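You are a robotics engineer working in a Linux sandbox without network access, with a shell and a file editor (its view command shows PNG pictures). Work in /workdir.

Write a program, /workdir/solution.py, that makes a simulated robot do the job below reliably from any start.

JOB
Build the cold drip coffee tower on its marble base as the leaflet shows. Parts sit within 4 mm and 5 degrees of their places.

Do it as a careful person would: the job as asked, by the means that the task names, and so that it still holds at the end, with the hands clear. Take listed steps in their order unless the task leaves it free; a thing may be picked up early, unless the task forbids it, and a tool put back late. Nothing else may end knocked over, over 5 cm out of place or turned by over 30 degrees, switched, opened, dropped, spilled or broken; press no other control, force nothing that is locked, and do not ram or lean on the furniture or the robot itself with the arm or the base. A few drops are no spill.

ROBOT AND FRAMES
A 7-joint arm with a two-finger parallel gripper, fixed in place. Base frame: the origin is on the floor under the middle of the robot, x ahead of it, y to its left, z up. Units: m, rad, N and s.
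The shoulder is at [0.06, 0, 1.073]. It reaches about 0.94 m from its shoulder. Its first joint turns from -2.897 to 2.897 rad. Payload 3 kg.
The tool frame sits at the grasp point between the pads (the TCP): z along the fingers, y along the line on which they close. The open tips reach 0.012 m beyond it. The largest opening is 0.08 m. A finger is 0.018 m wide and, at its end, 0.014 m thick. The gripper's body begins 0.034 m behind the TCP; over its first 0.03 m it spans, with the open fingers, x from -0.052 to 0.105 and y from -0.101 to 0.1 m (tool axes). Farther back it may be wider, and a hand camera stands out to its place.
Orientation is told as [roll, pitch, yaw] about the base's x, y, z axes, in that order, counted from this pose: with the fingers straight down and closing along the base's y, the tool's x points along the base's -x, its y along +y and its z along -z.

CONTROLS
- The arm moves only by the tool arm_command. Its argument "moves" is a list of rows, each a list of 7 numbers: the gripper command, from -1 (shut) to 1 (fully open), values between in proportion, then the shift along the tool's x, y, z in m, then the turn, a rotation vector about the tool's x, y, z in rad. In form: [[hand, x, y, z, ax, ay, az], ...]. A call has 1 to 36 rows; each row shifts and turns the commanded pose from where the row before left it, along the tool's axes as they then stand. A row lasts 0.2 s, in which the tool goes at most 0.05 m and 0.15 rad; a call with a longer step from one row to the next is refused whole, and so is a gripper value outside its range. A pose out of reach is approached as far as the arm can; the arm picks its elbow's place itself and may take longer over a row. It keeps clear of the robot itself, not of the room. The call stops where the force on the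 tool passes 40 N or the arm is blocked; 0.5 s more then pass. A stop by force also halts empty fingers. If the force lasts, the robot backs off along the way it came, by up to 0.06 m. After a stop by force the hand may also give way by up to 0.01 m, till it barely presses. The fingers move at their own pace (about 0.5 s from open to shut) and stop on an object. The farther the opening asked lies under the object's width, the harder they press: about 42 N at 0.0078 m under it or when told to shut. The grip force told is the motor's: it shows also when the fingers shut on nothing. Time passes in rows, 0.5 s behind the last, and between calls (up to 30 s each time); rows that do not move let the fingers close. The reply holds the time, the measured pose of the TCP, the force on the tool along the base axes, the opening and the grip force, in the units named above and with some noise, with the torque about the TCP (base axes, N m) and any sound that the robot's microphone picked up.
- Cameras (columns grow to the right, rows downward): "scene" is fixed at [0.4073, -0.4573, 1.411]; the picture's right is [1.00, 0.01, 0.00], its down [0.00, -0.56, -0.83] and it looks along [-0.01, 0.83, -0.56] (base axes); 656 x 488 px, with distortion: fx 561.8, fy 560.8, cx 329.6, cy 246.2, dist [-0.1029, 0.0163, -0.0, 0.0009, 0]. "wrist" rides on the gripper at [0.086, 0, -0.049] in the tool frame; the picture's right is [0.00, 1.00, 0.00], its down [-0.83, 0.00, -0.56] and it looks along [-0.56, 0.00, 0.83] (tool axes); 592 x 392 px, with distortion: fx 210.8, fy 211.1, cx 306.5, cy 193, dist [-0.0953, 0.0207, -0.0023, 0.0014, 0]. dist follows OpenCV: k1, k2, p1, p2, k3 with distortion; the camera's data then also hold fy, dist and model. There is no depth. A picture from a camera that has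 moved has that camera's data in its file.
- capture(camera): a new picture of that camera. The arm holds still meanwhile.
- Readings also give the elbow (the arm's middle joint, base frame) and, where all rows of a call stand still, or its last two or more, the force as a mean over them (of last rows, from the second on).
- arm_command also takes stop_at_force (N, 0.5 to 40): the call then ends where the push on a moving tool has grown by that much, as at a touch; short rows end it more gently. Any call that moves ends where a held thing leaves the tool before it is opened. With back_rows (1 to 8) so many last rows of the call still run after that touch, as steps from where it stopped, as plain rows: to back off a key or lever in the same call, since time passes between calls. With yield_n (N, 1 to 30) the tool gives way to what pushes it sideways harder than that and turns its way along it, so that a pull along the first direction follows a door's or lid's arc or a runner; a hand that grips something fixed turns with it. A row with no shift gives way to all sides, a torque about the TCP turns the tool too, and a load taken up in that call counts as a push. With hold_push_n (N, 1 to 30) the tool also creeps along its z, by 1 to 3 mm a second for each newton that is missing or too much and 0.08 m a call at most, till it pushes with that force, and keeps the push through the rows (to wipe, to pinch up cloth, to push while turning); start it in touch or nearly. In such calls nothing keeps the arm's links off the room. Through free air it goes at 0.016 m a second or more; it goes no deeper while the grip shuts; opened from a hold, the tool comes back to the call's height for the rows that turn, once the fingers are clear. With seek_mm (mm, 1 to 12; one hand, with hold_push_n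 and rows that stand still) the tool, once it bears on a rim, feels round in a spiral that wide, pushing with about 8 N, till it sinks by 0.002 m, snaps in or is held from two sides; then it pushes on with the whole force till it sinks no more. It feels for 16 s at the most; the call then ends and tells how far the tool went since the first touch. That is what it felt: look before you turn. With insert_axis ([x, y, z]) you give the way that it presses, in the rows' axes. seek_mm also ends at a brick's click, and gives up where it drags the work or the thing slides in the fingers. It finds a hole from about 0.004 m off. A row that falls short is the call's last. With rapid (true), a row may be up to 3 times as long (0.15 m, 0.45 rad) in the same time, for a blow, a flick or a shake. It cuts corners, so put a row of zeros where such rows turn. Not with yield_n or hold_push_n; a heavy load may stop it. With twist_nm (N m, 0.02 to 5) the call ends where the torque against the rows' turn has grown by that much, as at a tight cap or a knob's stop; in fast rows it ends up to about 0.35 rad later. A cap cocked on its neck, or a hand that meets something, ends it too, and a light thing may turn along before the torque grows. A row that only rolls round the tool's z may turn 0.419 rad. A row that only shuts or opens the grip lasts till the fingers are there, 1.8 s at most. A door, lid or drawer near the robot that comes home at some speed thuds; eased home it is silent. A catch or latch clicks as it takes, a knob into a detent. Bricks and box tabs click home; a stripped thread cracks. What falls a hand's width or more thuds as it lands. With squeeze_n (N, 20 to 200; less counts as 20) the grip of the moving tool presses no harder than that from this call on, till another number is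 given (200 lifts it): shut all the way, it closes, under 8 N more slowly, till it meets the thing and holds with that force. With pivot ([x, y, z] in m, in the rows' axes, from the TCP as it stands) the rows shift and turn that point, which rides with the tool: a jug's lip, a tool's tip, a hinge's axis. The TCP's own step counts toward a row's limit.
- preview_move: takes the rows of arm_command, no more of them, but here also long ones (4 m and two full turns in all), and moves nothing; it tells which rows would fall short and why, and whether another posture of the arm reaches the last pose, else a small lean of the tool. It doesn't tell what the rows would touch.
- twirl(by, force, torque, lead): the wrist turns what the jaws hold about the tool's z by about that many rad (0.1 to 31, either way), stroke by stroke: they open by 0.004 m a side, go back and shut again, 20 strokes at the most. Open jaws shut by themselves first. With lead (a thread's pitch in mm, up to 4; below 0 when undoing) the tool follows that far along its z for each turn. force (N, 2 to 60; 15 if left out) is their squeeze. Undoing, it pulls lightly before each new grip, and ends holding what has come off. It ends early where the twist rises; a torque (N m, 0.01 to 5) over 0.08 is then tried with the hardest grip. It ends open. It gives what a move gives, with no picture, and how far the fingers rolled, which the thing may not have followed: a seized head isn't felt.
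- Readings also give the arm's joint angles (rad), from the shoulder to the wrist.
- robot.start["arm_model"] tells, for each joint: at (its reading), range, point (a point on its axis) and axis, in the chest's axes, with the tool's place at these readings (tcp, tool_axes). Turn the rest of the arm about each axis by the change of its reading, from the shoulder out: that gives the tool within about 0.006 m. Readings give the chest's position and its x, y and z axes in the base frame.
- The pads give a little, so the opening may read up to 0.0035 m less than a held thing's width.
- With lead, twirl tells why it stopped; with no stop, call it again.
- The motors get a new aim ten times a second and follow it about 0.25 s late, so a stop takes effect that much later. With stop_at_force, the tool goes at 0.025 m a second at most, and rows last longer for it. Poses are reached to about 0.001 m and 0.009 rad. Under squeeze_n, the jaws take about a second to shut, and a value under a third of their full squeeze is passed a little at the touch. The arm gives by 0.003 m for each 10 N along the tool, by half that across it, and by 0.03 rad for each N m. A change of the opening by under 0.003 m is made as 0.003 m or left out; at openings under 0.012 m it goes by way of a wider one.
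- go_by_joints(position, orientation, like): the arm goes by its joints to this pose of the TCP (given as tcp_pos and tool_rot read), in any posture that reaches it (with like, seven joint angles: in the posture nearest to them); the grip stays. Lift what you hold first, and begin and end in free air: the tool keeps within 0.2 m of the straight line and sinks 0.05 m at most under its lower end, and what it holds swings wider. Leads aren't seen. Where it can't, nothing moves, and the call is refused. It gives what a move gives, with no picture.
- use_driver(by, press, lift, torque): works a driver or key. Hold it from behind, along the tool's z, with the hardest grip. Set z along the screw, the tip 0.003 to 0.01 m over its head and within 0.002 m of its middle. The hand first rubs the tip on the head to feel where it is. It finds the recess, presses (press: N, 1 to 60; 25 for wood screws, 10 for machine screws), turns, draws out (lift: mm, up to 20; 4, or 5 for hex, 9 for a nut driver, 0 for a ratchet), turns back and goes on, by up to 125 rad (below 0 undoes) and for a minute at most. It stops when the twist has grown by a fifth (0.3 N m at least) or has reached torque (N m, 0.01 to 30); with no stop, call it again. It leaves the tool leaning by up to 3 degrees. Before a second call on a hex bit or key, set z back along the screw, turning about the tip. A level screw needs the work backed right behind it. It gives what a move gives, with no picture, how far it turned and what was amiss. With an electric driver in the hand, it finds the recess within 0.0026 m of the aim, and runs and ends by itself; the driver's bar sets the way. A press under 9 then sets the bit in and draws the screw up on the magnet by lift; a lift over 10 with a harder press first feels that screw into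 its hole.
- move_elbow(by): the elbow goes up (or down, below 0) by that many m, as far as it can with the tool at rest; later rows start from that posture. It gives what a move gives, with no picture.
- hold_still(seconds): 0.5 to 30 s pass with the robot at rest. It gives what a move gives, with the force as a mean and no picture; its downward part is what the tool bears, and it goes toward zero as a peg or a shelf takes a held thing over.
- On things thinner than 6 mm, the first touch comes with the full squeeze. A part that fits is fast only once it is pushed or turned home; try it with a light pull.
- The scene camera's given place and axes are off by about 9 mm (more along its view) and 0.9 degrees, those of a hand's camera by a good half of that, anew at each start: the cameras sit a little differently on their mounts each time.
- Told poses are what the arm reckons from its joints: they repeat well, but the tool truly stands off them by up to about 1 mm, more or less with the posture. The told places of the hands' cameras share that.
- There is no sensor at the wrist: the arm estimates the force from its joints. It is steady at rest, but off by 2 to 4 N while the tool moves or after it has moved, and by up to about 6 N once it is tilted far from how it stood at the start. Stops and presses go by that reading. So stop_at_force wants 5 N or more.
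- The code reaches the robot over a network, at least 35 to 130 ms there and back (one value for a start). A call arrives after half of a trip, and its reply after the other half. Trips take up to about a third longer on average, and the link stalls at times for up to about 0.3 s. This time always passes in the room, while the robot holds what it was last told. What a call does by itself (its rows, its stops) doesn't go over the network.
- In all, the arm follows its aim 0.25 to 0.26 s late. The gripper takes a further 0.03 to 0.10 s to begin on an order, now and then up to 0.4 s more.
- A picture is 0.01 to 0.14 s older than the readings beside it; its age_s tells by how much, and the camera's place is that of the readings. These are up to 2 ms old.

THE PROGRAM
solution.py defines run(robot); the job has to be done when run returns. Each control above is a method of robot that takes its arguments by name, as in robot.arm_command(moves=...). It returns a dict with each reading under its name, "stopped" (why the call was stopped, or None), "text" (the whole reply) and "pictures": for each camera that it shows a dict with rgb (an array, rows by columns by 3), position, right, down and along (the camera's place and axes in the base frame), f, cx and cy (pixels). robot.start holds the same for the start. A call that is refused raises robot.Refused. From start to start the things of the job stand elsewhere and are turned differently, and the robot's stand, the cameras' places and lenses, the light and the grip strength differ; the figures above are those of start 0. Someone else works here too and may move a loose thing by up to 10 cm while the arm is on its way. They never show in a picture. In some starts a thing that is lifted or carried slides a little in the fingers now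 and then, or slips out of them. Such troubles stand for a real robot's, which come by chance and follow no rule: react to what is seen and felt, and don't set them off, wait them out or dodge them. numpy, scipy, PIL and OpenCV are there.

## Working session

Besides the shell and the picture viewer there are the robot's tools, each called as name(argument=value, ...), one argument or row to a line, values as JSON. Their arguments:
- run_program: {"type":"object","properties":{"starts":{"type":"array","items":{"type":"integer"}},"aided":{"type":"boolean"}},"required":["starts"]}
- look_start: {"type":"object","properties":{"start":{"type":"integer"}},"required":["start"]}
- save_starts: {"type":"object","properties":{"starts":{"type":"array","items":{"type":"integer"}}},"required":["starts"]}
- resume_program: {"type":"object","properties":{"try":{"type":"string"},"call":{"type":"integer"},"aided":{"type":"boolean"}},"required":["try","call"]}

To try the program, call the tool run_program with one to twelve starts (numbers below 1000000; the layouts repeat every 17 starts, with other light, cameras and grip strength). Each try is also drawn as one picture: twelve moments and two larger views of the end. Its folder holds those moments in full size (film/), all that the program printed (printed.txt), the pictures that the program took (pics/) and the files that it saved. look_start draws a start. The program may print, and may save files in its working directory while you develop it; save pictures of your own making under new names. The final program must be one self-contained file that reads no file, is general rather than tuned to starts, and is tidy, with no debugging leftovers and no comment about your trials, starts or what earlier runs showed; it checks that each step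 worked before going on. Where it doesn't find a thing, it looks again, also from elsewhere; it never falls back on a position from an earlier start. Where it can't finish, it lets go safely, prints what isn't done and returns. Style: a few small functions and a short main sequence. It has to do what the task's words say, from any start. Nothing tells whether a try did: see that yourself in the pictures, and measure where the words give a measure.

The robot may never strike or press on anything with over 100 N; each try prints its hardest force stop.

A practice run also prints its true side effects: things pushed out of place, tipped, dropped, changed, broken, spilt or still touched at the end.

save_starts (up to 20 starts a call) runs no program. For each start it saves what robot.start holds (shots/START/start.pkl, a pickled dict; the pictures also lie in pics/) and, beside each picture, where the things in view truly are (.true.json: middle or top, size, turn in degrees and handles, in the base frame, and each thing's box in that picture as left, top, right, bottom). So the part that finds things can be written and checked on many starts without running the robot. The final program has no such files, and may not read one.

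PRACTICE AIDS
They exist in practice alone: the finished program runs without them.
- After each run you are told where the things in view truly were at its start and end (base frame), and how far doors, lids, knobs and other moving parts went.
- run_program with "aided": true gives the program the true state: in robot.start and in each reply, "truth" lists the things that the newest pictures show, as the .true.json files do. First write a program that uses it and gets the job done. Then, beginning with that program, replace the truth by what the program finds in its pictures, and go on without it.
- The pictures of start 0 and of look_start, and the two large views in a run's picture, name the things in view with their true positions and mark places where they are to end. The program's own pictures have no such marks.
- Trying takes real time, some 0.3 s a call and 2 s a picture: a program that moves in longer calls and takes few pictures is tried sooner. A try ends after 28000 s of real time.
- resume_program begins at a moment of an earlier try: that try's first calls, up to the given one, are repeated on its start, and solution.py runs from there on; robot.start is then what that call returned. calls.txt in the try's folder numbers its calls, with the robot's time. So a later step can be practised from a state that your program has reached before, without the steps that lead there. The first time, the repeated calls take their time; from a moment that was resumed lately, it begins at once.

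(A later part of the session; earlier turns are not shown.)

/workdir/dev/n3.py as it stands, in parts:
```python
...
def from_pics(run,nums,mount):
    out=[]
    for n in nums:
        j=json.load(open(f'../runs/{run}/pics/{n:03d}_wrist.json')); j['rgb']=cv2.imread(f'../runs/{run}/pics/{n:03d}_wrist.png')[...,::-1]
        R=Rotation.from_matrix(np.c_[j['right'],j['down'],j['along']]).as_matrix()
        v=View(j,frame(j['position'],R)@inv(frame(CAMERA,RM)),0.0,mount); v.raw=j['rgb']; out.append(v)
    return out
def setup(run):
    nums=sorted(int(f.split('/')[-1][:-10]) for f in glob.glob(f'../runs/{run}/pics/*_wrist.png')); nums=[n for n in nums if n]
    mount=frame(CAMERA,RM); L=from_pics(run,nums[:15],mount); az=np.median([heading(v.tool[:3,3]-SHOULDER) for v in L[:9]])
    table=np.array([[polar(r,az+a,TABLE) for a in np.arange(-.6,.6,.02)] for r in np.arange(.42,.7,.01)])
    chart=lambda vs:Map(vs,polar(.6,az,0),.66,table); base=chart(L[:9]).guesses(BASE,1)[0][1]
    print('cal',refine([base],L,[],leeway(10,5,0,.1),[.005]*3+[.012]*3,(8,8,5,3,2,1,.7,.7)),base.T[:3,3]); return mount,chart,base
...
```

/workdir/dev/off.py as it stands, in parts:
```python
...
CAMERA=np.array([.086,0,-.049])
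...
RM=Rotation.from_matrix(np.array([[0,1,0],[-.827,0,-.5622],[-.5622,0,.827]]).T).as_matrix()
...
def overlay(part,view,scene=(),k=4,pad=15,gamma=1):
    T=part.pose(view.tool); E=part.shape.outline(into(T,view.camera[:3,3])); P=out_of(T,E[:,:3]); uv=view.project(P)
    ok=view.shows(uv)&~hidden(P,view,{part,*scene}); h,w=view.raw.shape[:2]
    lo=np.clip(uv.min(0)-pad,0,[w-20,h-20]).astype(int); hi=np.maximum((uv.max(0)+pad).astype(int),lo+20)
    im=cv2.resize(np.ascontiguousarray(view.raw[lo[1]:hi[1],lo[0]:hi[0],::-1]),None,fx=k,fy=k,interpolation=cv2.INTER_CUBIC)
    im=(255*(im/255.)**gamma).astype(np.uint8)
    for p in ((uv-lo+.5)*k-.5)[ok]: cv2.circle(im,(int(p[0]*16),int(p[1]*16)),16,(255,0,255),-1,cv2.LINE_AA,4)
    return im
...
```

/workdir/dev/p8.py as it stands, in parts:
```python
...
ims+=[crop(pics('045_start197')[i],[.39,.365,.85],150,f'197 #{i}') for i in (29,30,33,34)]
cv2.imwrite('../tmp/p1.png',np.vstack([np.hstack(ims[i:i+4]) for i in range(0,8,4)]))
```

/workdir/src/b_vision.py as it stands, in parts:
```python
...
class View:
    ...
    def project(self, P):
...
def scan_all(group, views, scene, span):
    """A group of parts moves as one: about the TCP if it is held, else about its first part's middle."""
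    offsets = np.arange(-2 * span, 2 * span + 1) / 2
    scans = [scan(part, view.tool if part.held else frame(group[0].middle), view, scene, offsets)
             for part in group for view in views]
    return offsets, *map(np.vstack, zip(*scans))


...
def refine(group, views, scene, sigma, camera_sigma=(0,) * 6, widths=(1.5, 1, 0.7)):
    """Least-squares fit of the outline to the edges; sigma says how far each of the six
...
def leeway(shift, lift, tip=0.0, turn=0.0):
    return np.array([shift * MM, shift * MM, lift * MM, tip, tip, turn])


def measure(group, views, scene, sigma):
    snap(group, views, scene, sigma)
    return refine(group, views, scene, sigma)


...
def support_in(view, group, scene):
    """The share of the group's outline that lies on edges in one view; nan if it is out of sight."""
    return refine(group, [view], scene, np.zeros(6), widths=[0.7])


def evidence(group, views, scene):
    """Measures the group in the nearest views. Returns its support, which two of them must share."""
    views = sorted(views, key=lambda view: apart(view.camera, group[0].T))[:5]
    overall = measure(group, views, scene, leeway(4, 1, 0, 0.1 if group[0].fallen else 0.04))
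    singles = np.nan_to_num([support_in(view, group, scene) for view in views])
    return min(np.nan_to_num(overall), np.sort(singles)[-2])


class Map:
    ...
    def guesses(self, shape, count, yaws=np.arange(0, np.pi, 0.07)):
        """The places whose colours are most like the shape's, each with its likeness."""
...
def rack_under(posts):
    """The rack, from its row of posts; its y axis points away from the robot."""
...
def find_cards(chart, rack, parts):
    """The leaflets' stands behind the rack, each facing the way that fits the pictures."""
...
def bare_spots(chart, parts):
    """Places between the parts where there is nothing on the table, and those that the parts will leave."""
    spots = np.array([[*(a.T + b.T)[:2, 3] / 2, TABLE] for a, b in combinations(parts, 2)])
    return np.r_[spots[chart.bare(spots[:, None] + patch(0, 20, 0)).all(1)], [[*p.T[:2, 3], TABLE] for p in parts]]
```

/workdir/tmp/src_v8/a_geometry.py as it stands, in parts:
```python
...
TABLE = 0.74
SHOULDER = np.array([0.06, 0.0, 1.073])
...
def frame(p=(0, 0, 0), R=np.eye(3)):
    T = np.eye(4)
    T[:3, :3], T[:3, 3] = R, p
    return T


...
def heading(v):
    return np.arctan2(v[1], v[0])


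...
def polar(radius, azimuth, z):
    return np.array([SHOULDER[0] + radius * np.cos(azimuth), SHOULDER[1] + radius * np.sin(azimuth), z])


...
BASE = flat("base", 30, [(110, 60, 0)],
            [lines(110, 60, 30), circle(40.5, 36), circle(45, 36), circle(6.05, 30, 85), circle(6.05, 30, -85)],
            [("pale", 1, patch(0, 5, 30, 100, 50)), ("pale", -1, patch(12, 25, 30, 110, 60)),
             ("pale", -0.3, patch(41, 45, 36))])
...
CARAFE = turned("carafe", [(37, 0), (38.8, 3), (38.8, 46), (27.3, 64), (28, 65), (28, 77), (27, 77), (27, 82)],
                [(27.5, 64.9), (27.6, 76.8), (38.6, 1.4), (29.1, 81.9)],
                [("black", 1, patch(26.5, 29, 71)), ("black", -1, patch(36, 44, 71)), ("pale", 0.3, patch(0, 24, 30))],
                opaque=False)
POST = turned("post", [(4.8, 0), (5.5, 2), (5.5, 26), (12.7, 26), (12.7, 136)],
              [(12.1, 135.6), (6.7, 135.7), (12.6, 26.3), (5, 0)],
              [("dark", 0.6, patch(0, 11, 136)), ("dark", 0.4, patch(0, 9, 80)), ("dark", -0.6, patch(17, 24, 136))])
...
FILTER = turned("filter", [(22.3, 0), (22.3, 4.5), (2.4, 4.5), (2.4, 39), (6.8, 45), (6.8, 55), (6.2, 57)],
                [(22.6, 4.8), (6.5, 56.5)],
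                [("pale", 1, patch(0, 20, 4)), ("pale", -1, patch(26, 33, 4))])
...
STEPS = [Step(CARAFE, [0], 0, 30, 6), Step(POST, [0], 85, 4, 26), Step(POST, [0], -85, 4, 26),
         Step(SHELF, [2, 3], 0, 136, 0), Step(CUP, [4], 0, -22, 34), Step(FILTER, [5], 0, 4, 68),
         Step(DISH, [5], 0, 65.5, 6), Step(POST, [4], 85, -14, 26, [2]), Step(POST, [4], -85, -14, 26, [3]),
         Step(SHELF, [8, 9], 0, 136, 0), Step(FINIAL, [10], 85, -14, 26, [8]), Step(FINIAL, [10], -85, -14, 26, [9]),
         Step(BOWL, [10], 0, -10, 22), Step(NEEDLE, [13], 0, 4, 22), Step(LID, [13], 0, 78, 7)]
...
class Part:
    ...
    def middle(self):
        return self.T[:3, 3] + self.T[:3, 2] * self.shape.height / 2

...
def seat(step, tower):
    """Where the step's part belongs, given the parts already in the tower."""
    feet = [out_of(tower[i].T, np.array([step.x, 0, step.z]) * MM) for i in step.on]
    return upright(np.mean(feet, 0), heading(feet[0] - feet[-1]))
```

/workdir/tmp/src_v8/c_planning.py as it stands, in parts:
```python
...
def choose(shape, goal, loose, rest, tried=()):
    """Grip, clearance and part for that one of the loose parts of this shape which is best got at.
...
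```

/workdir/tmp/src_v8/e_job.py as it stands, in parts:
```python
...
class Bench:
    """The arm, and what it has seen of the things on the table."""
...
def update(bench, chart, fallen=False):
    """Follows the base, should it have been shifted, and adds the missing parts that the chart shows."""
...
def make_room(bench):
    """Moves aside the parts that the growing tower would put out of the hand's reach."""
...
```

View /workdir/tmp/p1.png

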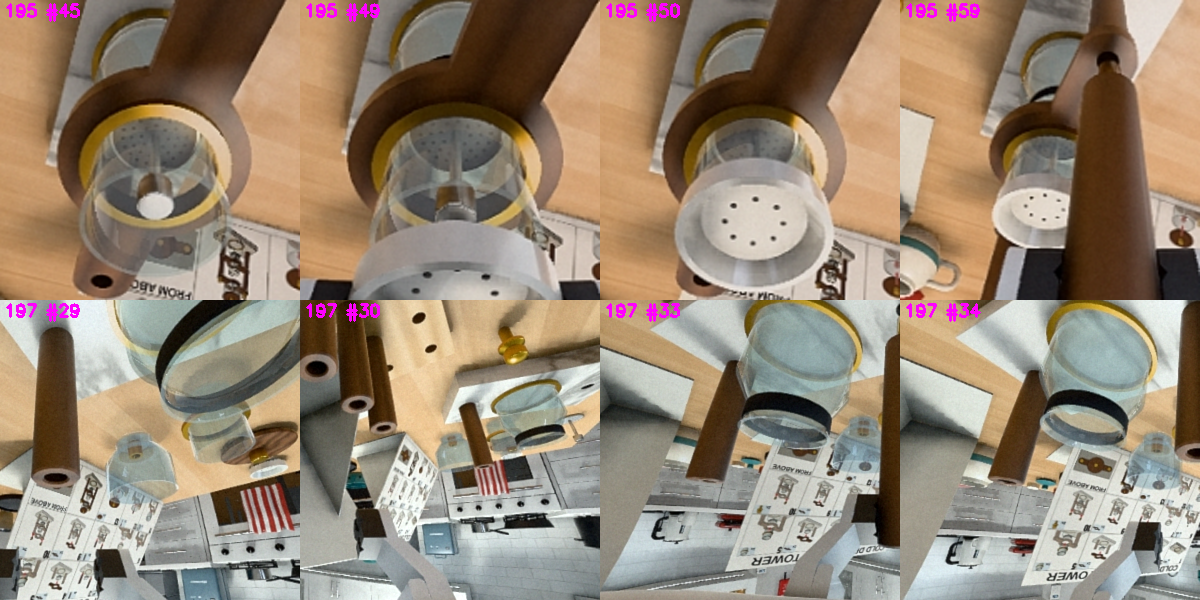

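run_program(
  starts=[207,208,209,210,211,212,213,214,215,216,217,218],
)

```text
start 207: the program ran to its end; ended at 973 s after 720 calls; force stops 0; side effects: none; picture: runs/046_start207/film.png
truly, at the start (base frame, m): marble tower base middle [0.345, 0.451, 0.758], turned -64.0 degrees; walnut post middle [0.539, 0.39, 0.81], turned -45.0 degrees; walnut post middle [0.574, 0.355, 0.81], turned -45.0 degrees; walnut post middle [0.61, 0.32, 0.81], turned -45.0 degrees; walnut post middle [0.645, 0.284, 0.81], turned -45.0 degrees; walnut ring shelf middle [0.529, 0.197, 0.746], turned -41.0 degrees; brass finial middle [0.683, 0.222, 0.766], turned 112.0 degrees; walnut ring shelf middle [0.379, 0.183, 0.746], turned -41.0 degrees; brass finial middle [0.27, 0.272, 0.766], turned -61.0 degrees; small glass carafe middle [0.238, 0.63, 0.781], turned -180.0 degrees; glass grounds cup middle [0.181, 0.388, 0.776], turned 179.0 degrees; steel filter disc middle [-0.002, 0.537, 0.768], turned 91.0 degrees; white drip dish middle [0.113, 0.511, 0.749], turned 66.0 degrees; glass water bowl middle [0.122, 0.762, 0.782], turned -57.0 degrees; red valve needle middle [0.589, 0.264, 0.775], turned -45.0 degrees; walnut tower lid middle [0.064, 0.643, 0.756], turned -45.0 degrees
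truly, at the end (base frame, m): marble tower base middle [0.345, 0.451, 0.758], turned -64.0 degrees; walnut post middle [0.383, 0.375, 0.934], turned -27.0 degrees; walnut post middle [0.308, 0.527, 0.934], turned -103.0 degrees; walnut post middle [0.383, 0.375, 0.812], turned -45.0 degrees; walnut post middle [0.308, 0.527, 0.812], turned 15.0 degrees; walnut ring shelf middle [0.345, 0.451, 1.008], turned -64.0 degrees; brass finial middle [0.383, 0.375, 1.014], turned 142.0 degrees; walnut ring shelf middle [0.345, 0.451, 0.886], turned -64.0 degrees; brass finial middle [0.308, 0.527, 1.014], turned -46.0 degrees; small glass carafe middle [0.345, 0.451, 0.811], turned 166.0 degrees; glass grounds cup middle [0.345, 0.452, 0.894], turned 157.0 degrees; steel filter disc middle [0.344, 0.453, 0.89], turned 53.0 degrees; white drip dish middle [0.344, 0.451, 0.932], turned 38.0 degrees; glass water bowl middle [0.345, 0.45, 1.034], turned -85.0 degrees; red valve needle middle [0.345, 0.45, 1.031], turned -16.0 degrees; walnut tower lid middle [0.345, 0.45, 1.086], turned -76.0 degrees

start 208: the program ran to its end; ended at 1037 s after 754 calls; force stops 0; side effects: none; picture: runs/046_start208/film.png
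truly, at the start (base frame, m): marble tower base middle [0.441, 0.115, 0.758], turned 72.0 degrees; walnut post middle [0.666, -0.118, 0.81], turned -92.0 degrees; walnut post middle [0.664, -0.168, 0.81], turned -92.0 degrees; walnut post middle [0.662, -0.218, 0.81], turned -92.0 degrees; walnut post middle [0.66, -0.268, 0.81], turned -92.0 degrees; walnut ring shelf middle [0.513, -0.244, 0.746], turned -85.0 degrees; brass finial middle [0.639, 0.108, 0.766], turned -173.0 degrees; walnut ring shelf middle [0.397, -0.138, 0.746], turned -91.0 degrees; brass finial middle [0.699, 0.1, 0.766], turned -49.0 degrees; small glass carafe middle [0.616, 0.286, 0.781], turned -111.0 degrees; glass grounds cup middle [0.609, 0.003, 0.776], turned -26.0 degrees; steel filter disc middle [0.603, 0.178, 0.768], turned -148.0 degrees; white drip dish middle [0.45, 0.366, 0.749], turned -109.0 degrees; glass water bowl middle [0.598, 0.404, 0.782], turned -85.0 degrees; red valve needle middle [0.607, -0.241, 0.775], turned -92.0 degrees; walnut tower lid middle [0.461, 0.491, 0.756], turned -66.0 degrees
truly, at the end (base frame, m): marble tower base middle [0.441, 0.115, 0.758], turned 72.0 degrees; walnut post middle [0.416, 0.034, 0.934], turned -74.0 degrees; walnut post middle [0.467, 0.196, 0.934], turned -107.0 degrees; walnut post middle [0.416, 0.034, 0.812], turned -77.0 degrees; walnut post middle [0.467, 0.196, 0.812], turned -21.0 degrees; walnut ring shelf middle [0.442, 0.116, 1.008], turned -108.0 degrees; brass finial middle [0.467, 0.196, 1.014], turned -158.0 degrees; walnut ring shelf middle [0.442, 0.115, 0.886], turned -108.0 degrees; brass finial middle [0.416, 0.034, 1.014], turned -35.0 degrees; small glass carafe middle [0.441, 0.115, 0.811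], turned -152.0 degrees; glass grounds cup middle [0.44, 0.115, 0.894], turned -12.0 degrees; steel filter disc middle [0.44, 0.115, 0.89], turned -153.0 degrees; white drip dish middle [0.44, 0.115, 0.932], turned -142.0 degrees; glass water bowl middle [0.442, 0.115, 1.034], turned -98.0 degrees; red valve needle middle [0.442, 0.115, 1.031], turned -46.0 degrees; walnut tower lid middle [0.442, 0.114, 1.086], turned -96.0 degrees

start 209: the program ran to its end; ended at 1172 s after 817 calls; force stops 0; side effects: none; picture: runs/046_start209/film.png
truly, at the start (base frame, m): marble tower base middle [0.608, 0.167, 0.758], turned -93.0 degrees; walnut post middle [0.707, -0.005, 0.81], turned -90.0 degrees; walnut post middle [0.707, -0.055, 0.81], turned -90.0 degrees; walnut post middle [0.707, -0.105, 0.81], turned -90.0 degrees; walnut post middle [0.707, -0.155, 0.81], turned -90.0 degrees; walnut ring shelf middle [0.56, -0.12, 0.746], turned -87.0 degrees; brass finial middle [0.452, 0.111, 0.766], turned -63.0 degrees; walnut ring shelf middle [0.443, -0.046, 0.746], turned -90.0 degrees; brass finial middle [0.779, 0.195, 0.766], turned -32.0 degrees; small glass carafe middle [0.587, 0.344, 0.781], turned -97.0 degrees; glass grounds cup middle [0.451, 0.387, 0.776], turned 18.0 degrees; steel filter disc middle [0.466, 0.178, 0.768], turned -169.0 degrees; white drip dish middle [0.472, 0.264, 0.749], turned 133.0 degrees; glass water bowl middle [0.598, 0.538, 0.782], turned -86.0 degrees; red valve needle middle [0.653, -0.13, 0.775], turned -90.0 degrees; walnut tower lid middle [0.45, 0.541, 0.756], turned -86.0 degrees
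truly, at the end (base frame, m): marble tower base middle [0.608, 0.167, 0.758], turned -93.0 degrees; walnut post middle [0.612, 0.252, 0.812], turned -45.0 degrees; walnut post middle [0.603, 0.082, 0.934], turned -74.0 degrees; walnut post middle [0.612, 0.252, 0.934], turned -135.0 degrees; walnut post middle [0.604, 0.082, 0.812], turned -89.0 degrees; walnut ring shelf middle [0.608, 0.167, 1.008], turned -93.0 degrees; walnut ring shelf middle [0.607, 0.167, 0.886], turned -93.0 degrees; brass finial middle [0.604, 0.082, 1.014], turned -76.0 degrees; small glass carafe middle [0.608, 0.167, 0.811], turned -111.0 degrees; glass grounds cup middle [0.608, 0.167, 0.894], turned -15.0 degrees; steel filter disc middle [0.609, 0.167, 0.89], turned 38.0 degrees; white drip dish middle [0.608, 0.168, 0.932], turned 119.0 degrees; glass water bowl middle [0.608, 0.167, 1.034], turned -117.0 degrees; red valve needle middle [0.607, 0.167, 1.031], turned -60.0 degrees; walnut tower lid middle [0.608, 0.167, 1.086], turned -116.0 degrees

start 210: the program ran to its end; ended at 1008 s after 746 calls; force stops 0; side effects: none; picture: runs/046_start210/film.png
truly, at the start (base frame, m): marble tower base middle [0.643, 0.193, 0.758], turned 89.0 degrees; walnut post middle [0.756, -0.037, 0.81], turned -87.0 degrees; walnut post middle [0.759, -0.087, 0.81], turned -87.0 degrees; walnut post middle [0.761, -0.137, 0.81], turned -87.0 degrees; walnut post middle [0.764, -0.187, 0.81], turned -87.0 degrees; walnut ring shelf middle [0.613, -0.126, 0.746], turned -92.0 degrees; brass finial middle [0.485, -0.187, 0.766], turned -105.0 degrees; walnut ring shelf middle [0.513, -0.03, 0.746], turned -92.0 degrees; brass finial middle [0.473, 0.11,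 0.766], turned 65.0 degrees; small glass carafe middle [0.698, 0.401, 0.781], turned -96.0 degrees; glass grounds cup middle [0.528, 0.425, 0.776], turned 128.0 degrees; steel filter disc middle [0.5, 0.283, 0.768], turned 19.0 degrees; white drip dish middle [0.499, 0.53, 0.749], turned -148.0 degrees; glass water bowl middle [0.735, 0.521, 0.782], turned -90.0 degrees; red valve needle middle [0.709, -0.165, 0.775], turned -87.0 degrees; walnut tower lid middle [0.609, 0.586, 0.756], turned 174.0 degrees
truly, at the end (base frame, m): marble tower base middle [0.643, 0.193, 0.758], turned 89.0 degrees; walnut post middle [0.644, 0.278, 0.812], turned 17.0 degrees; walnut post middle [0.642, 0.108, 0.812], turned -57.0 degrees; walnut post middle [0.645, 0.278, 0.934], turned 2.0 degrees; walnut post middle [0.642, 0.108, 0.934], turned -58.0 degrees; walnut ring shelf middle [0.643, 0.193, 0.886], turned -91.0 degrees; brass finial middle [0.642, 0.108, 1.014], turned -75.0 degrees; walnut ring shelf middle [0.643, 0.193, 1.008], turned -91.0 degrees; brass finial middle [0.645, 0.278, 1.014], turned 81.0 degrees; small glass carafe middle [0.644, 0.193, 0.811], turned -112.0 degrees; glass grounds cup middle [0.643, 0.193, 0.894], turned 99.0 degrees; steel filter disc middle [0.643, 0.193, 0.89], turned 5.0 degrees; white drip dish middle [0.644, 0.193, 0.932], turned -178.0 degrees; glass water bowl middle [0.643, 0.193, 1.034], turned -61.0 degrees; walnut tower lid middle [0.643, 0.193, 1.086], turned 143.0 degrees

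start 211: the program ran to its end; ended at 984 s after 736 calls; force stops 0; side effects: none; picture: runs/046_start211/film.png
truly, at the start (base frame, m): marble tower base middle [0.247, 0.558, 0.758], turned -43.0 degrees; walnut post middle [0.484, 0.456, 0.81], turned -47.0 degrees; walnut post middle [0.519, 0.42, 0.81], turned -47.0 degrees; walnut post middle [0.553, 0.383, 0.81], turned -47.0 degrees; walnut post middle [0.587, 0.347, 0.81], turned -47.0 degrees; walnut ring shelf middle [0.481, 0.248, 0.746], turned -50.0 degrees; brass finial middle [0.343, 0.597, 0.766], turned -47.0 degrees; walnut ring shelf middle [0.306, 0.268, 0.746], turned -40.0 degrees; brass finial middle [0.311, 0.403, 0.766], turned 166.0 degrees; small glass carafe middle [0.146, 0.696, 0.781], turned -135.0 degrees; glass grounds cup middle [-0.076, 0.701, 0.776], turned 2.0 degrees; steel filter disc middle [0.006, 0.651, 0.768], turned 74.0 degrees; white drip dish middle [0.07, 0.554, 0.749], turned -140.0 degrees; glass water bowl middle [0.025, 0.828, 0.782], turned 152.0 degrees; red valve needle middle [0.53, 0.328, 0.775], turned -47.0 degrees; walnut tower lid middle [0.135, 0.407, 0.756], turned 171.0 degrees
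truly, at the end (base frame, m): marble tower base middle [0.247, 0.558, 0.758], turned -43.0 degrees; walnut post middle [0.309, 0.501, 0.934], turned -31.0 degrees; walnut post middle [0.185, 0.616, 0.934], turned -46.0 degrees; walnut post middle [0.31, 0.501, 0.812], turned -46.0 degrees; walnut post middle [0.185, 0.616, 0.812], turned -108.0 degrees; walnut ring shelf middle [0.247, 0.559, 1.008], turned -43.0 degrees; brass finial middle [0.185, 0.616, 1.014], turned -35.0 degrees; walnut ring shelf middle [0.247, 0.558, 0.886], turned -43.0 degrees; brass finial middle [0.309, 0.501, 1.014], turned 167.0 degrees; small glass carafe middle [0.248, 0.558, 0.811], turned -150.0 degrees; glass grounds cup middle [0.247, 0.558, 0.894], turned -28.0 degrees; steel filter disc middle [0.247, 0.558, 0.89], turned 45.0 degrees; white drip dish middle [0.248, 0.559, 0.932], turned -155.0 degrees; glass water bowl middle [0.248, 0.558, 1.034], turned 90.0 degrees; red valve needle middle [0.248, 0.558, 1.031], turned -2.0 degrees; walnut tower lid middle [0.248, 0.558, 1.086], turned 156.0 degrees

start 212: the program ran to its end; ended at 1006 s after 723 calls; force stops 0; side effects: none; picture: runs/046_start212/film.png
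truly, at the start (base frame, m): marble tower base middle [0.369, 0.577, 0.758], turned 45.0 degrees; walnut post middle [0.609, 0.461, 0.81], turned -45.0 degrees; walnut post middle [0.645, 0.426, 0.81], turned -45.0 degrees; walnut post middle [0.68, 0.39, 0.81], turned -45.0 degrees; walnut post middle [0.716, 0.355, 0.81], turned -45.0 degrees; walnut ring shelf middle [0.603, 0.19, 0.746], turned 156.0 degrees; brass finial middle [0.494, 0.456, 0.766], turned -57.0 degrees; walnut ring shelf middle [0.411, 0.337, 0.746], turned 105.0 degrees; brass finial middle [0.789, 0.284, 0.766], turned 151.0 degrees; small glass carafe middle [0.316, 0.708, 0.781], turned -44.0 degrees; glass grounds cup middle [0.227, 0.642, 0.776], turned -43.0 degrees; steel filter disc middle [0.245, 0.447, 0.768], turned 103.0 degrees; white drip dish middle [0.142, 0.566, 0.749], turned 137.0 degrees; glass water bowl middle [0.14, 0.725, 0.782], turned -49.0 degrees; red valve needle middle [0.66, 0.335, 0.775], turned -45.0 degrees; walnut tower lid middle [0.068, 0.635, 0.756], turned -47.0 degrees
truly, at the end (base frame, m): marble tower base middle [0.369, 0.577, 0.758], turned 45.0 degrees; walnut post middle [0.309, 0.517, 0.934], turned -14.0 degrees; walnut post middle [0.309, 0.517, 0.812], turned -43.0 degrees; walnut post middle [0.43, 0.637, 0.812], turned -46.0 degrees; walnut ring shelf middle [0.37, 0.577, 1.008], turned -135.0 degrees; brass finial middle [0.429, 0.637, 1.014], turned -41.0 degrees; walnut ring shelf middle [0.369, 0.577, 0.886], turned 45.0 degrees; brass finial middle [0.309, 0.517, 1.014], turned -163.0 degrees; small glass carafe middle [0.369, 0.577, 0.811], turned -43.0 degrees; glass grounds cup middle [0.369, 0.576, 0.894], turned -74.0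 degrees; steel filter disc middle [0.37, 0.576, 0.89], turned 103.0 degrees; white drip dish middle [0.37, 0.576, 0.932], turned 108.0 degrees; glass water bowl middle [0.37, 0.577, 1.034], turned -64.0 degrees; walnut tower lid middle [0.37, 0.577, 1.086], turned -76.0 degrees

start 213: the program ran to its end; ended at 702 s after 505 calls; force stops 0; side effects: none; picture: runs/046_start213/film.png
truly, at the start (base frame, m): marble tower base middle [0.391, 0.524, 0.758], turned 123.0 degrees; walnut post middle [0.587, 0.424, 0.81], turned -48.0 degrees; walnut post middle [0.621, 0.387, 0.81], turned -48.0 degrees; walnut post middle [0.655, 0.35, 0.81], turned -48.0 degrees; walnut post middle [0.688, 0.313, 0.81], turned -48.0 degrees; walnut ring shelf middle [0.572, 0.216, 0.746], turned -46.0 degrees; brass finial middle [0.472, 0.384, 0.766], turned -116.0 degrees; walnut ring shelf middle [0.413, 0.232, 0.746], turned -50.0 degrees; brass finial middle [0.341, 0.354, 0.766], turned -26.0 degrees; small glass carafe middle [0.284, 0.681, 0.781], turned -56.0 degrees; glass grounds cup middle [0.254, 0.376, 0.776], turned 15.0 degrees; steel filter disc middle [0.006, 0.583, 0.768], turned -25.0 degrees; white drip dish middle [0.183, 0.46, 0.749], turned -81.0 degrees; glass water bowl middle [0.188, 0.75, 0.782], turned 135.0 degrees; red valve needle middle [0.632, 0.295, 0.775], turned -48.0 degrees; walnut tower lid middle [0.15, 0.601, 0.756], turned 161.0 degrees
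truly, at the end (base frame, m): marble tower base middle [0.391, 0.524, 0.758], turned 123.0 degrees; walnut post middle [0.587, 0.424, 0.81], turned -48.0 degrees; walnut post middle [0.621, 0.387, 0.81], turned -48.0 degrees; walnut post middle [0.438, 0.453, 0.812], turned -63.0 degrees; walnut post middle [0.345, 0.596, 0.812], turned -61.0 degrees; walnut ring shelf middle [0.572, 0.216, 0.746], turned -46.0 degrees; brass finial middle [0.472, 0.384, 0.766], turned -116.0 degrees; walnut ring shelf middle [0.391, 0.524, 0.886], turned -57.0 degrees; brass finial middle [0.341, 0.354, 0.766], turned -26.0 degrees; small glass carafe middle [0.392, 0.525, 0.811], turned -85.0 degrees; glass grounds cup middle [0.391, 0.524, 0.894], turned 15.0 degrees; steel filter disc middle [0.391, 0.523, 0.89], turned -74.0 degrees; white drip dish middle [0.183, 0.46, 0.749], turned -81.0 degrees; glass water bowl middle [0.188, 0.75, 0.782], turned 135.0 degrees; red valve needle middle [0.632, 0.295, 0.775], turned -48.0 degrees; walnut tower lid middle [0.15, 0.601, 0.756], turned 161.0 degrees
Not done, because no filter was found within reach: filter, dish, post, post, shelf, finial, finial, bowl, needle, lid

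start 214: the program ran to its end; ended at 978 s after 724 calls; force stops 0; side effects: none; picture: runs/046_start214/film.png
truly, at the start (base frame, m): marble tower base middle [0.36, 0.349, 0.758], turned -155.0 degrees; walnut post middle [0.609, 0.32, 0.81], turned -45.0 degrees; walnut post middle [0.645, 0.284, 0.81], turned -45.0 degrees; walnut post middle [0.68, 0.249, 0.81], turned -45.0 degrees; walnut post middle [0.716, 0.214, 0.81], turned -45.0 degrees; walnut ring shelf middle [0.618, 0.109, 0.746], turned -41.0 degrees; brass finial middle [0.494, 0.439, 0.766], turned 21.0 degrees; walnut ring shelf middle [0.459, 0.088, 0.746], turned 142.0 degrees; brass finial middle [0.742, 0.157, 0.766], turned -124.0 degrees; small glass carafe middle [0.192, 0.693, 0.781], turned 59.0 degrees; glass grounds cup middle [0.27, 0.473, 0.776], turned -54.0 degrees; steel filter disc middle [0.113, 0.44, 0.768], turned -34.0 degrees; white drip dish middle [0.054, 0.638, 0.749], turned -178.0 degrees; glass water bowl middle [0.33, 0.559, 0.782], turned -136.0 degrees; red valve needle middle [0.66, 0.193, 0.775], turned -45.0 degrees; walnut tower lid middle [0.135, 0.568, 0.756], turned -43.0 degrees
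truly, at the end (base frame, m): marble tower base middle [0.36, 0.349, 0.758], turned -155.0 degrees; walnut post middle [0.284, 0.313, 0.934], turned -28.0 degrees; walnut post middle [0.437, 0.386, 0.934], turned -120.0 degrees; walnut post middle [0.284, 0.313, 0.812], turned -47.0 degrees; walnut post middle [0.437, 0.386, 0.812], turned -61.0 degrees; walnut ring shelf middle [0.361, 0.349, 1.008], turned 25.0 degrees; brass finial middle [0.284, 0.313, 1.014], turned 85.0 degrees; walnut ring shelf middle [0.36, 0.349, 0.886], turned -155.0 degrees; brass finial middle [0.438, 0.386, 1.014], turned -93.0 degrees; small glass carafe middle [0.361, 0.35, 0.811], turned 31.0 degrees; glass grounds cup middle [0.36, 0.35, 0.894], turned -68.0 degrees; steel filter disc middle [0.36, 0.35, 0.89], turned -64.0 degrees; white drip dish middle [0.36, 0.35, 0.932], turned 137.0 degrees; glass water bowl middle [0.361, 0.349, 1.034], turned -149.0 degrees; walnut tower lid middle [0.361, 0.349, 1.086], turned -77.0 degrees

start 215: the program did not end by itself; ended at 82 s after 65 calls; force stops 0; side effects: none; picture: runs/046_start215/film.png
truly, at the start (base frame, m): marble tower base middle [0.275, 0.503, 0.758], turned -71.0 degrees; walnut post middle [0.502, 0.439, 0.81], turned -45.0 degrees; walnut post middle [0.537, 0.404, 0.81], turned -45.0 degrees; walnut post middle [0.572, 0.368, 0.81], turned -45.0 degrees; walnut post middle [0.608, 0.333, 0.81], turned -45.0 degrees; walnut ring shelf middle [0.512, 0.218, 0.746], turned -42.0 degrees; brass finial middle [0.352, 0.355, 0.766], turned 123.0 degrees; walnut ring shelf middle [0.347, 0.224, 0.746], turned -46.0 degrees; brass finial middle [0.648, 0.281, 0.766], turned -7.0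 degrees; small glass carafe middle [0.074, 0.609, 0.781], turned 35.0 degrees; glass grounds cup middle [-0.016, 0.562, 0.776], turned 136.0 degrees; steel filter disc middle [0.155, 0.373, 0.768], turned 36.0 degrees; white drip dish middle [0.091, 0.452, 0.749], turned 70.0 degrees; glass water bowl middle [0.053, 0.818, 0.782], turned -152.0 degrees; red valve needle middle [0.552, 0.313, 0.775], turned -45.0 degrees; walnut tower lid middle [-0.004, 0.701, 0.756], turned 49.0 degrees
truly, at the end (base frame, m): marble tower base middle [0.275, 0.503, 0.758], turned -71.0 degrees; walnut post middle [0.502, 0.439, 0.81], turned -45.0 degrees; walnut post middle [0.537, 0.404, 0.81], turned -45.0 degrees; walnut post middle [0.572, 0.368, 0.81], turned -45.0 degrees; walnut post middle [0.608, 0.333, 0.81], turned -45.0 degrees; walnut ring shelf middle [0.512, 0.218, 0.746], turned -42.0 degrees; brass finial middle [0.352, 0.355, 0.766], turned 123.0 degrees; walnut ring shelf middle [0.347, 0.224, 0.746], turned -46.0 degrees; brass finial middle [0.648, 0.281, 0.766], turned -7.0 degrees; small glass carafe middle [0.074, 0.609, 0.781], turned 35.0 degrees; glass grounds cup middle [-0.016, 0.562, 0.776], turned 136.0 degrees; steel filter disc middle [0.155, 0.373, 0.768], turned 36.0 degrees; white drip dish middle [0.091, 0.452, 0.749], turned 70.0 degrees; glass water bowl middle [0.053, 0.818, 0.782], turned -152.0 degrees; red valve needle middle [0.552, 0.313, 0.775], turned -45.0 degrees; walnut tower lid middle [-0.004, 0.701, 0.756], turned 49.0 degrees

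start 216: the program ran to its end; ended at 947 s after 693 calls; force stops 0; side effects: none; picture: runs/046_start216/film.png
truly, at the start (base frame, m): marble tower base middle [0.629, 0.035, 0.758], turned -87.0 degrees; walnut post middle [0.756, -0.165, 0.81], turned -89.0 degrees; walnut post middle [0.757, -0.215, 0.81], turned -89.0 degrees; walnut post middle [0.759, -0.265, 0.81], turned -89.0 degrees; walnut post middle [0.76, -0.315, 0.81], turned -89.0 degrees; walnut ring shelf middle [0.596, -0.265, 0.746], turned -87.0 degrees; brass finial middle [0.698, -0.375, 0.766], turned -11.0 degrees; walnut ring shelf middle [0.451, -0.208, 0.746], turned -95.0 degrees; brass finial middle [0.703, -0.216, 0.768], turned -89.0 degrees; small glass carafe middle [0.671, 0.233, 0.781], turned 139.0 degrees; glass grounds cup middle [0.497, 0.223, 0.776], turned 111.0 degrees; steel filter disc middle [0.508, -0.016, 0.768], turned 65.0 degrees; white drip dish middle [0.495, 0.389, 0.749], turned 5.0 degrees; glass water bowl middle [0.717, 0.377, 0.782], turned -92.0 degrees; red valve needle middle [0.705, -0.291, 0.775], turned -89.0 degrees; walnut tower lid middle [0.6, 0.36, 0.756], turned -90.0 degrees
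truly, at the end (base frame, m): marble tower base middle [0.629, 0.035, 0.758], turned -87.0 degrees; walnut post middle [0.625, 0.12, 0.812], turned -14.0 degrees; walnut post middle [0.633, -0.05, 0.812], turned -44.0 degrees; walnut post middle [0.625, 0.12, 0.934], turned 2.0 degrees; walnut post middle [0.633, -0.05, 0.934], turned -71.0 degrees; walnut ring shelf middle [0.629, 0.035, 1.008], turned -87.0 degrees; brass finial middle [0.625, 0.119, 1.014], turned 35.0 degrees; walnut ring shelf middle [0.629, 0.035, 0.886], turned -87.0 degrees; brass finial middle [0.633, -0.05, 1.014], turned -43.0 degrees; small glass carafe middle [0.628, 0.035, 0.811], turned 125.0 degrees; glass grounds cup middle [0.629, 0.036, 0.894], turned 81.0 degrees; steel filter disc middle [0.629, 0.037, 0.89], turned 68.0 degrees; white drip dish middle [0.629, 0.035, 0.932], turned -25.0 degrees; glass water bowl middle [0.629, 0.034, 1.034], turned -123.0 degrees; walnut tower lid middle [0.63, 0.034, 1.086], turned -120.0 degrees

start 217: the program ran to its end; ended at 901 s after 704 calls; force stops 0; side effects: none; picture: runs/046_start217/film.png
truly, at the start (base frame, m): marble tower base middle [0.494, 0.506, 0.758], turned 44.0 degrees; walnut post middle [0.68, 0.461, 0.81], turned -45.0 degrees; walnut post middle [0.716, 0.426, 0.81], turned -45.0 degrees; walnut post middle [0.751, 0.39, 0.81], turned -45.0 degrees; walnut post middle [0.786, 0.355, 0.81], turned -45.0 degrees; walnut ring shelf middle [0.643, 0.288, 0.746], turned -47.0 degrees; brass finial middle [0.372, 0.413, 0.766], turned -4.0 degrees; walnut ring shelf middle [0.536, 0.241, 0.746], turned 136.0 degrees; brass finial middle [0.829, 0.312, 0.766], turned 78.0 degrees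; small glass carafe middle [0.421, 0.636, 0.781], turned -116.0 degrees; glass grounds cup middle [0.254, 0.553, 0.776], turned -47.0 degrees; steel filter disc middle [0.28, 0.452, 0.768], turned -156.0 degrees; white drip dish middle [0.137, 0.602, 0.749], turned -48.0 degrees; glass water bowl middle [0.234, 0.809, 0.782], turned 135.0 degrees; red valve needle middle [0.73, 0.334, 0.775], turned -45.0 degrees; walnut tower lid middle [0.101, 0.76, 0.756], turned 35.0 degrees
truly, at the end (base frame, m): marble tower base middle [0.494, 0.506, 0.758], turned 44.0 degrees; walnut post middle [0.554, 0.565, 0.812], turned 2.0 degrees; walnut post middle [0.433, 0.447, 0.812], turned 0.0 degrees; walnut post middle [0.554, 0.566, 0.934], turned 0.0 degrees; walnut post middle [0.433, 0.447, 0.934], turned -17.0 degrees; walnut ring shelf middle [0.494, 0.506, 1.008], turned 44.0 degrees; brass finial middle [0.433, 0.447, 1.014], turned 59.0 degrees; walnut ring shelf middle [0.494, 0.506, 0.886], turned -136.0 degrees; brass finial middle [0.555, 0.566, 1.014], turned 108.0 degrees; small glass carafe middle [0.494, 0.506, 0.811], turned -132.0 degrees; glass grounds cup middle [0.494, 0.506, 0.894], turned -76.0 degrees; steel filter disc middle [0.494, 0.507, 0.89], turned -171.0 degrees; white drip dish middle [0.494, 0.507, 0.932], turned -78.0 degrees; glass water bowl middle [0.494, 0.506, 1.034], turned 153.0 degrees; walnut tower lid middle [0.494, 0.506, 1.086], turned 5.0 degrees

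start 218: the program ran to its end; ended at 1004 s after 733 calls; force stops 0; side effects: none; picture: runs/046_start218/film.png
truly, at the start (base frame, m): marble tower base middle [0.38, 0.575, 0.758], turned 134.0 degrees; walnut post middle [0.562, 0.45, 0.81], turned -47.0 degrees; walnut post middle [0.596, 0.414, 0.81], turned -47.0 degrees; walnut post middle [0.631, 0.377, 0.81], turned -47.0 degrees; walnut post middle [0.665, 0.341, 0.81], turned -47.0 degrees; walnut ring shelf middle [0.505, 0.202, 0.746], turned 45.0 degrees; brass finial middle [0.262, 0.528, 0.766], turned 26.0 degrees; walnut ring shelf middle [0.313, 0.289, 0.746], turned 138.0 degrees; brass finial middle [0.306, 0.491, 0.766], turned -148.0 degrees; small glass carafe middle [0.133, 0.635, 0.781], turned 153.0 degrees; glass grounds cup middle [0.361, 0.413, 0.776], turned 168.0 degrees; steel filter disc middle [0.128, 0.492, 0.768], turned -24.0 degrees; white drip dish middle [0.019, 0.592, 0.749], turned -81.0 degrees; glass water bowl middle [0.151, 0.81, 0.782], turned -40.0 degrees; red valve needle middle [0.609, 0.322, 0.775], turned -47.0 degrees; walnut tower lid middle [-0.011, 0.732, 0.756], turned 128.0 degrees
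truly, at the end (base frame, m): marble tower base middle [0.38, 0.575, 0.758], turned 134.0 degrees; walnut post middle [0.439, 0.514, 0.934], turned -34.0 degrees; walnut post middle [0.321, 0.636, 0.934], turned -58.0 degrees; walnut post middle [0.439, 0.513, 0.812], turned -78.0 degrees; walnut post middle [0.321, 0.636, 0.812], turned -61.0 degrees; walnut ring shelf middle [0.38, 0.575, 0.886], turned 134.0 degrees; brass finial middle [0.321, 0.636, 1.014], turned 90.0 degrees; walnut ring shelf middle [0.38, 0.575, 1.008], turned 134.0 degrees; brass finial middle [0.439, 0.514, 1.014], turned -148.0 degrees; small glass carafe middle [0.379, 0.574, 0.811], turned 138.0 degrees; glass grounds cup middle [0.379, 0.575, 0.894], turned 168.0 degrees; steel filter disc middle [0.38, 0.575, 0.89], turned -57.0 degrees; white drip dish middle [0.379, 0.574, 0.932], turned -110.0 degrees; glass water bowl middle [0.38, 0.574, 1.034], turned -46.0 degrees; red valve needle middle [0.38, 0.574, 1.031], turned -17.0 degrees; walnut tower lid middle [0.38, 0.574, 1.086], turned 98.0 degrees
```

```bash
cd /workdir; cat runs/046_start215/printed.txt | tail -30; tail -5 runs/046_start215/calls.txt; ls runs/046_start215/pics | grep png | tr '\n' ' '; echo; ls runs/046_start213/pics | grep png | tr '\n' ' '; dmesg 2>/dev/null | tail -3; free -m
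```

```text
61 77.9 s arm_command
62 79.5 s go_by_joints
63 81.2 s go_by_joints
64 82.4 s arm_command
65 82.4 s capture
000_scene.png 000_wrist.png 006_wrist.png 011_wrist.png 015_wrist.png 020_wrist.png 025_wrist.png 030_wrist.png 034_wrist.png 039_wrist.png 044_wrist.png 050_wrist.png 056_wrist.png 062_wrist.png 066_wrist.png 072_wrist.png 078_wrist.png 
000_scene.png 000_wrist.png 006_wrist.png 011_wrist.png 016_wrist.png 020_wrist.png 025_wrist.png 030_wrist.png 035_wrist.png 039_wrist.png 044_wrist.png 049_wrist.png 056_wrist.png 062_wrist.png 066_wrist.png 072_wrist.png 078_wrist.png 083_wrist.png 086_wrist.png 101_wrist.png 103_wrist.png 115_wrist.png 120_wrist.png 123_wrist.png 140_wrist.png 142_wrist.png 167_wrist.png 173_wrist.png 175_wrist.png 196_wrist.png 198_wrist.png 220_wrist.png 226_wrist.png 228_wrist.png 240_wrist.png 242_wrist.png 254_wrist.png 258_wrist.png 261_wrist.png 275_wrist.png 278_wrist.png 302_wrist.png 306_wrist.png 308_wrist.png 325_wrist.png 330_wrist.png 334_wrist.png 338_wrist.png 344_wrist.png 348_wrist.png 352_wrist.png 356_wrist.png 360_wrist.png 365_wrist.png 369_wrist.png 373_wrist.png 377_wrist.png 383_wrist.png 387_wrist.png 391_wrist.png 395_wrist.png 399_wrist.png 404_wrist.png 408_wrist.png 412_wrist.png 416_wrist.png 421_wrist.png 425_wrist.png 429_wrist.png 433_wrist.png 438_wrist.png 443_wrist.png 447_wrist.png 451_wrist.png 455_wrist.png 459_wrist.png 463_wrist.png 467_wrist.png 472_wrist.png 477_wrist.png 481_wrist.png 485_wrist.png 489_wrist.png 494_wrist.png 498_wrist.png 502_wrist.png 506_wrist.png 510_wrist.png 515_wrist.png 519_wrist.png 523_wrist.png 527_wrist.png 533_wrist.png 538_wrist.png 542_wrist.png 546_wrist.png 551_wrist.png                total        used        free      shared  buff/cache   available
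Mem:            3984         363        3582          13         280        3621
Swap:              0           0           0
```

View /workdir/runs/046_start209/film.png

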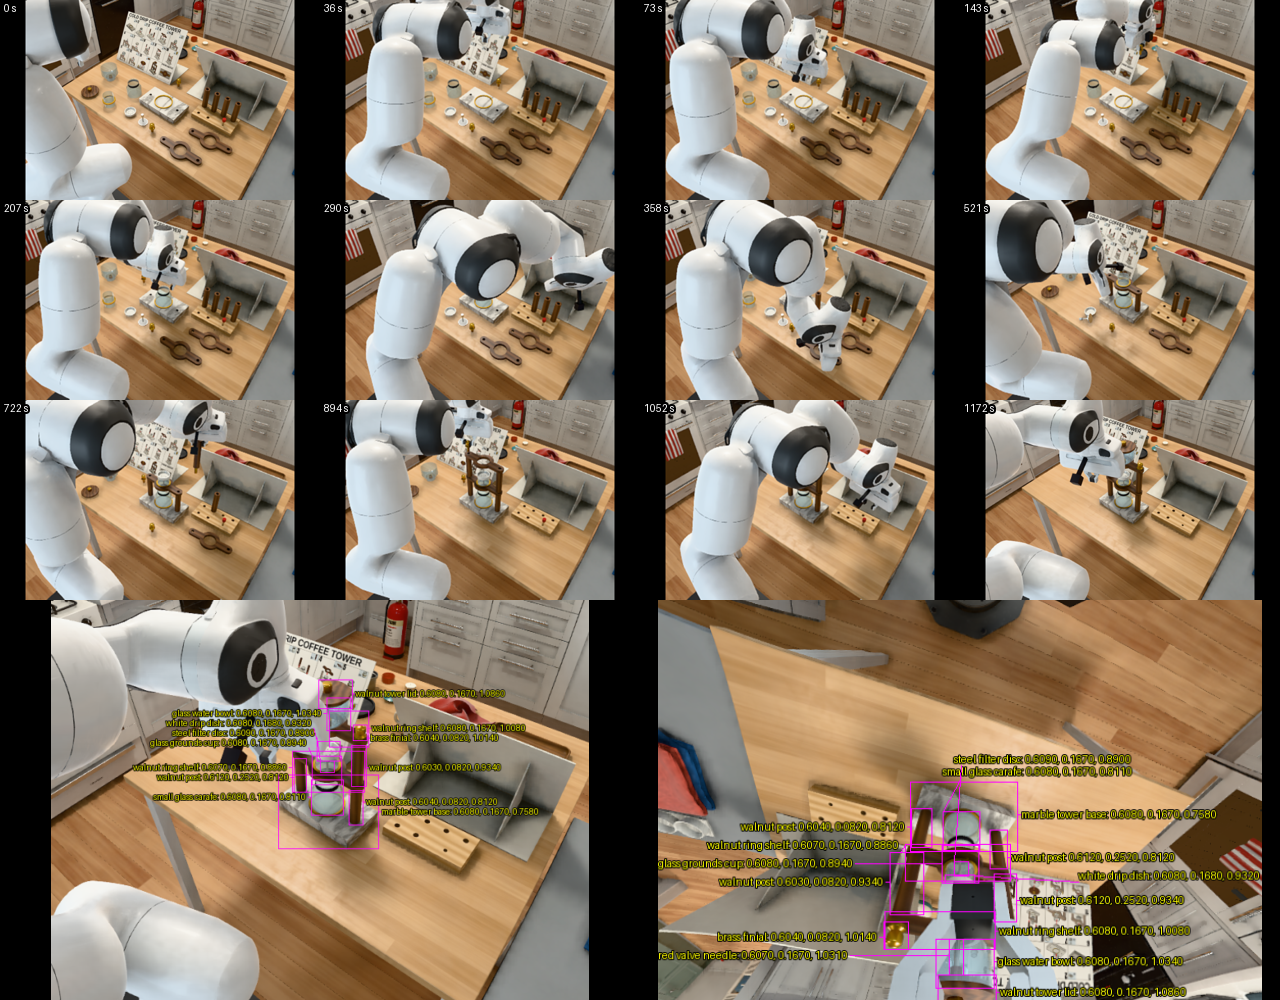

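```bash
cd /workdir/dev && cat > p9.py <<'E'
from n3 import *
import resource,faulthandler; faulthandler.enable(); faulthandler.dump_traceback_later(200,exit=True)
run=sys.argv[1]; t0=time.time()
def mark(s): print(s,round(time.time()-t0,1),'s',resource.getrusage(0).ru_maxrss//1024,'MB',flush=True)
nums=sorted(int(f.split('/')[-1][:-10]) for f in glob.glob(f'../runs/{run}/pics/*_wrist.png')); nums=[k for k in nums if k][:15]
mount=frame(CAMERA,RM); L=from_pics(run,nums,mount); az=np.median([heading(v.tool[:3,3]-SHOULDER) for v in L[:9]])
table=np.array([[polar(r,az+a,TABLE) for a in np.arange(-.6,.6,.02)] for r in np.arange(.42,.7,.01)])
b=Bench.__new__(Bench); b.tower,b.loose,b.fixed,b.spots,b.tried=[],[],[],[],[]; b.azimuth=az; b.table=table; b.origins=defaultdict(list)
class A: load=None
b.arm=A
base=b.chart(L[:9]).guesses(BASE,1)[0][1]; mark('guess')
print(refine([base],L,[],leeway(10,5,0,.1),[.005]*3+[.012]*3,(8,8,5,3,2,1,.7,.7))); b.tower=[base]; mark('cal')
chart=b.chart(L[:9]); update(b,chart); mark('update'); print([s.name for s in b.missing])
rack=rack_under([p for p in b.loose if p.shape is POST]); b.fixed=[rack]+find_cards(chart,rack,b.parts); mark('cards'); b.spots=bare_spots(chart,b.loose); mark('spots')
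def move(*a): mark('move'); sys.exit()
make_room(b); mark('room')
print(choose(CARAFE,seat(STEPS[0],b.tower),b.loose,b.tower+b.fixed)[1]); mark('choose')
E
OMP_NUM_THREADS=1 timeout 400 python3 p9.py 046_start215; ls -la --time-style=full-iso ../runs/046_start21[3-7]/printed.txt ../runs/046_start21[3-7]/pics/0{00,78}_wrist.png | awk '{print $7,$9}'
```

```text
guess 2.0 s 449 MB
0.6386988086139104
cal 2.4 s 449 MB
update 12.1 s 475 MB
[]
cards 14.5 s 495 MB
spots 14.5 s 495 MB
room 24.8 s 495 MB
0.020515303341278185
choose 24.8 s 495 MB
00:00:00.000000000 ../runs/046_start213/pics/000_wrist.png
00:00:00.000000000 ../runs/046_start213/pics/078_wrist.png
03:25:59.476126566 ../runs/046_start213/printed.txt
00:00:00.000000000 ../runs/046_start214/pics/000_wrist.png
00:00:00.000000000 ../runs/046_start214/pics/078_wrist.png
03:11:30.544089916 ../runs/046_start214/printed.txt
00:00:00.000000000 ../runs/046_start215/pics/000_wrist.png
00:00:00.000000000 ../runs/046_start215/pics/078_wrist.png
03:11:31.052461319 ../runs/046_start215/printed.txt
00:00:00.000000000 ../runs/046_start216/pics/000_wrist.png
03:11:29.813863663 ../runs/046_start216/printed.txt
00:00:00.000000000 ../runs/046_start217/pics/000_wrist.png
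03:11:45.621584219 ../runs/046_start217/printed.txt
```

```bash
cd /workdir/dev && cat > p10.py <<'E'
from n3 import *
run='046_start213'; mount,chart,base=setup(run)
tower=[base]
for st in STEPS[:5]: tower.append(Part(st.shape,seat(st,tower)))
vs=from_pics(run,[325,330,334,338,344],mount); ims=[]
p=Part(FILTER,seat(STEPS[5],tower))
measure(tower,vs,tower+[p],leeway(1,.7,0,.006)); p.T=seat(STEPS[5],tower)
for v in vs:
    print(np.round(v.tool[:3,3],3),round(support_in(v,[p],tower),2),len(scan_all([p],[v],tower,1)[1]))
    a=overlay(p,v,tower,k=4); u=v.project(p.middle[None])[0].astype(int); x0,y0=np.clip(u-50,0,[592-100,392-100])
    ims.append(np.vstack([cv2.resize(a,(260,260)),cv2.resize(v.raw[y0:y0+100,x0:x0+100,::-1],(260,260),interpolation=cv2.INTER_CUBIC)]))
q=replace(p); print(evidence([q],vs,tower),(q.T-p.T)[:3,3])
cv2.imwrite('../tmp/p1.png',np.hstack(ims))
E
OMP_NUM_THREADS=1 timeout 400 python3 p10.py
```

```text
cal 0.6804181546015349 [0.3917 0.5243 0.739 ]
[0.393 0.523 0.978] 0.22 96
[0.393 0.523 0.978] 0.24 96
[0.393 0.523 0.978] 0.34 97
[0.393 0.523 0.978] 0.17 97
[0.542 0.087 1.058] 0.39 84
0.4079093066974404 [-0.0001 -0.0009  0.0001]
```

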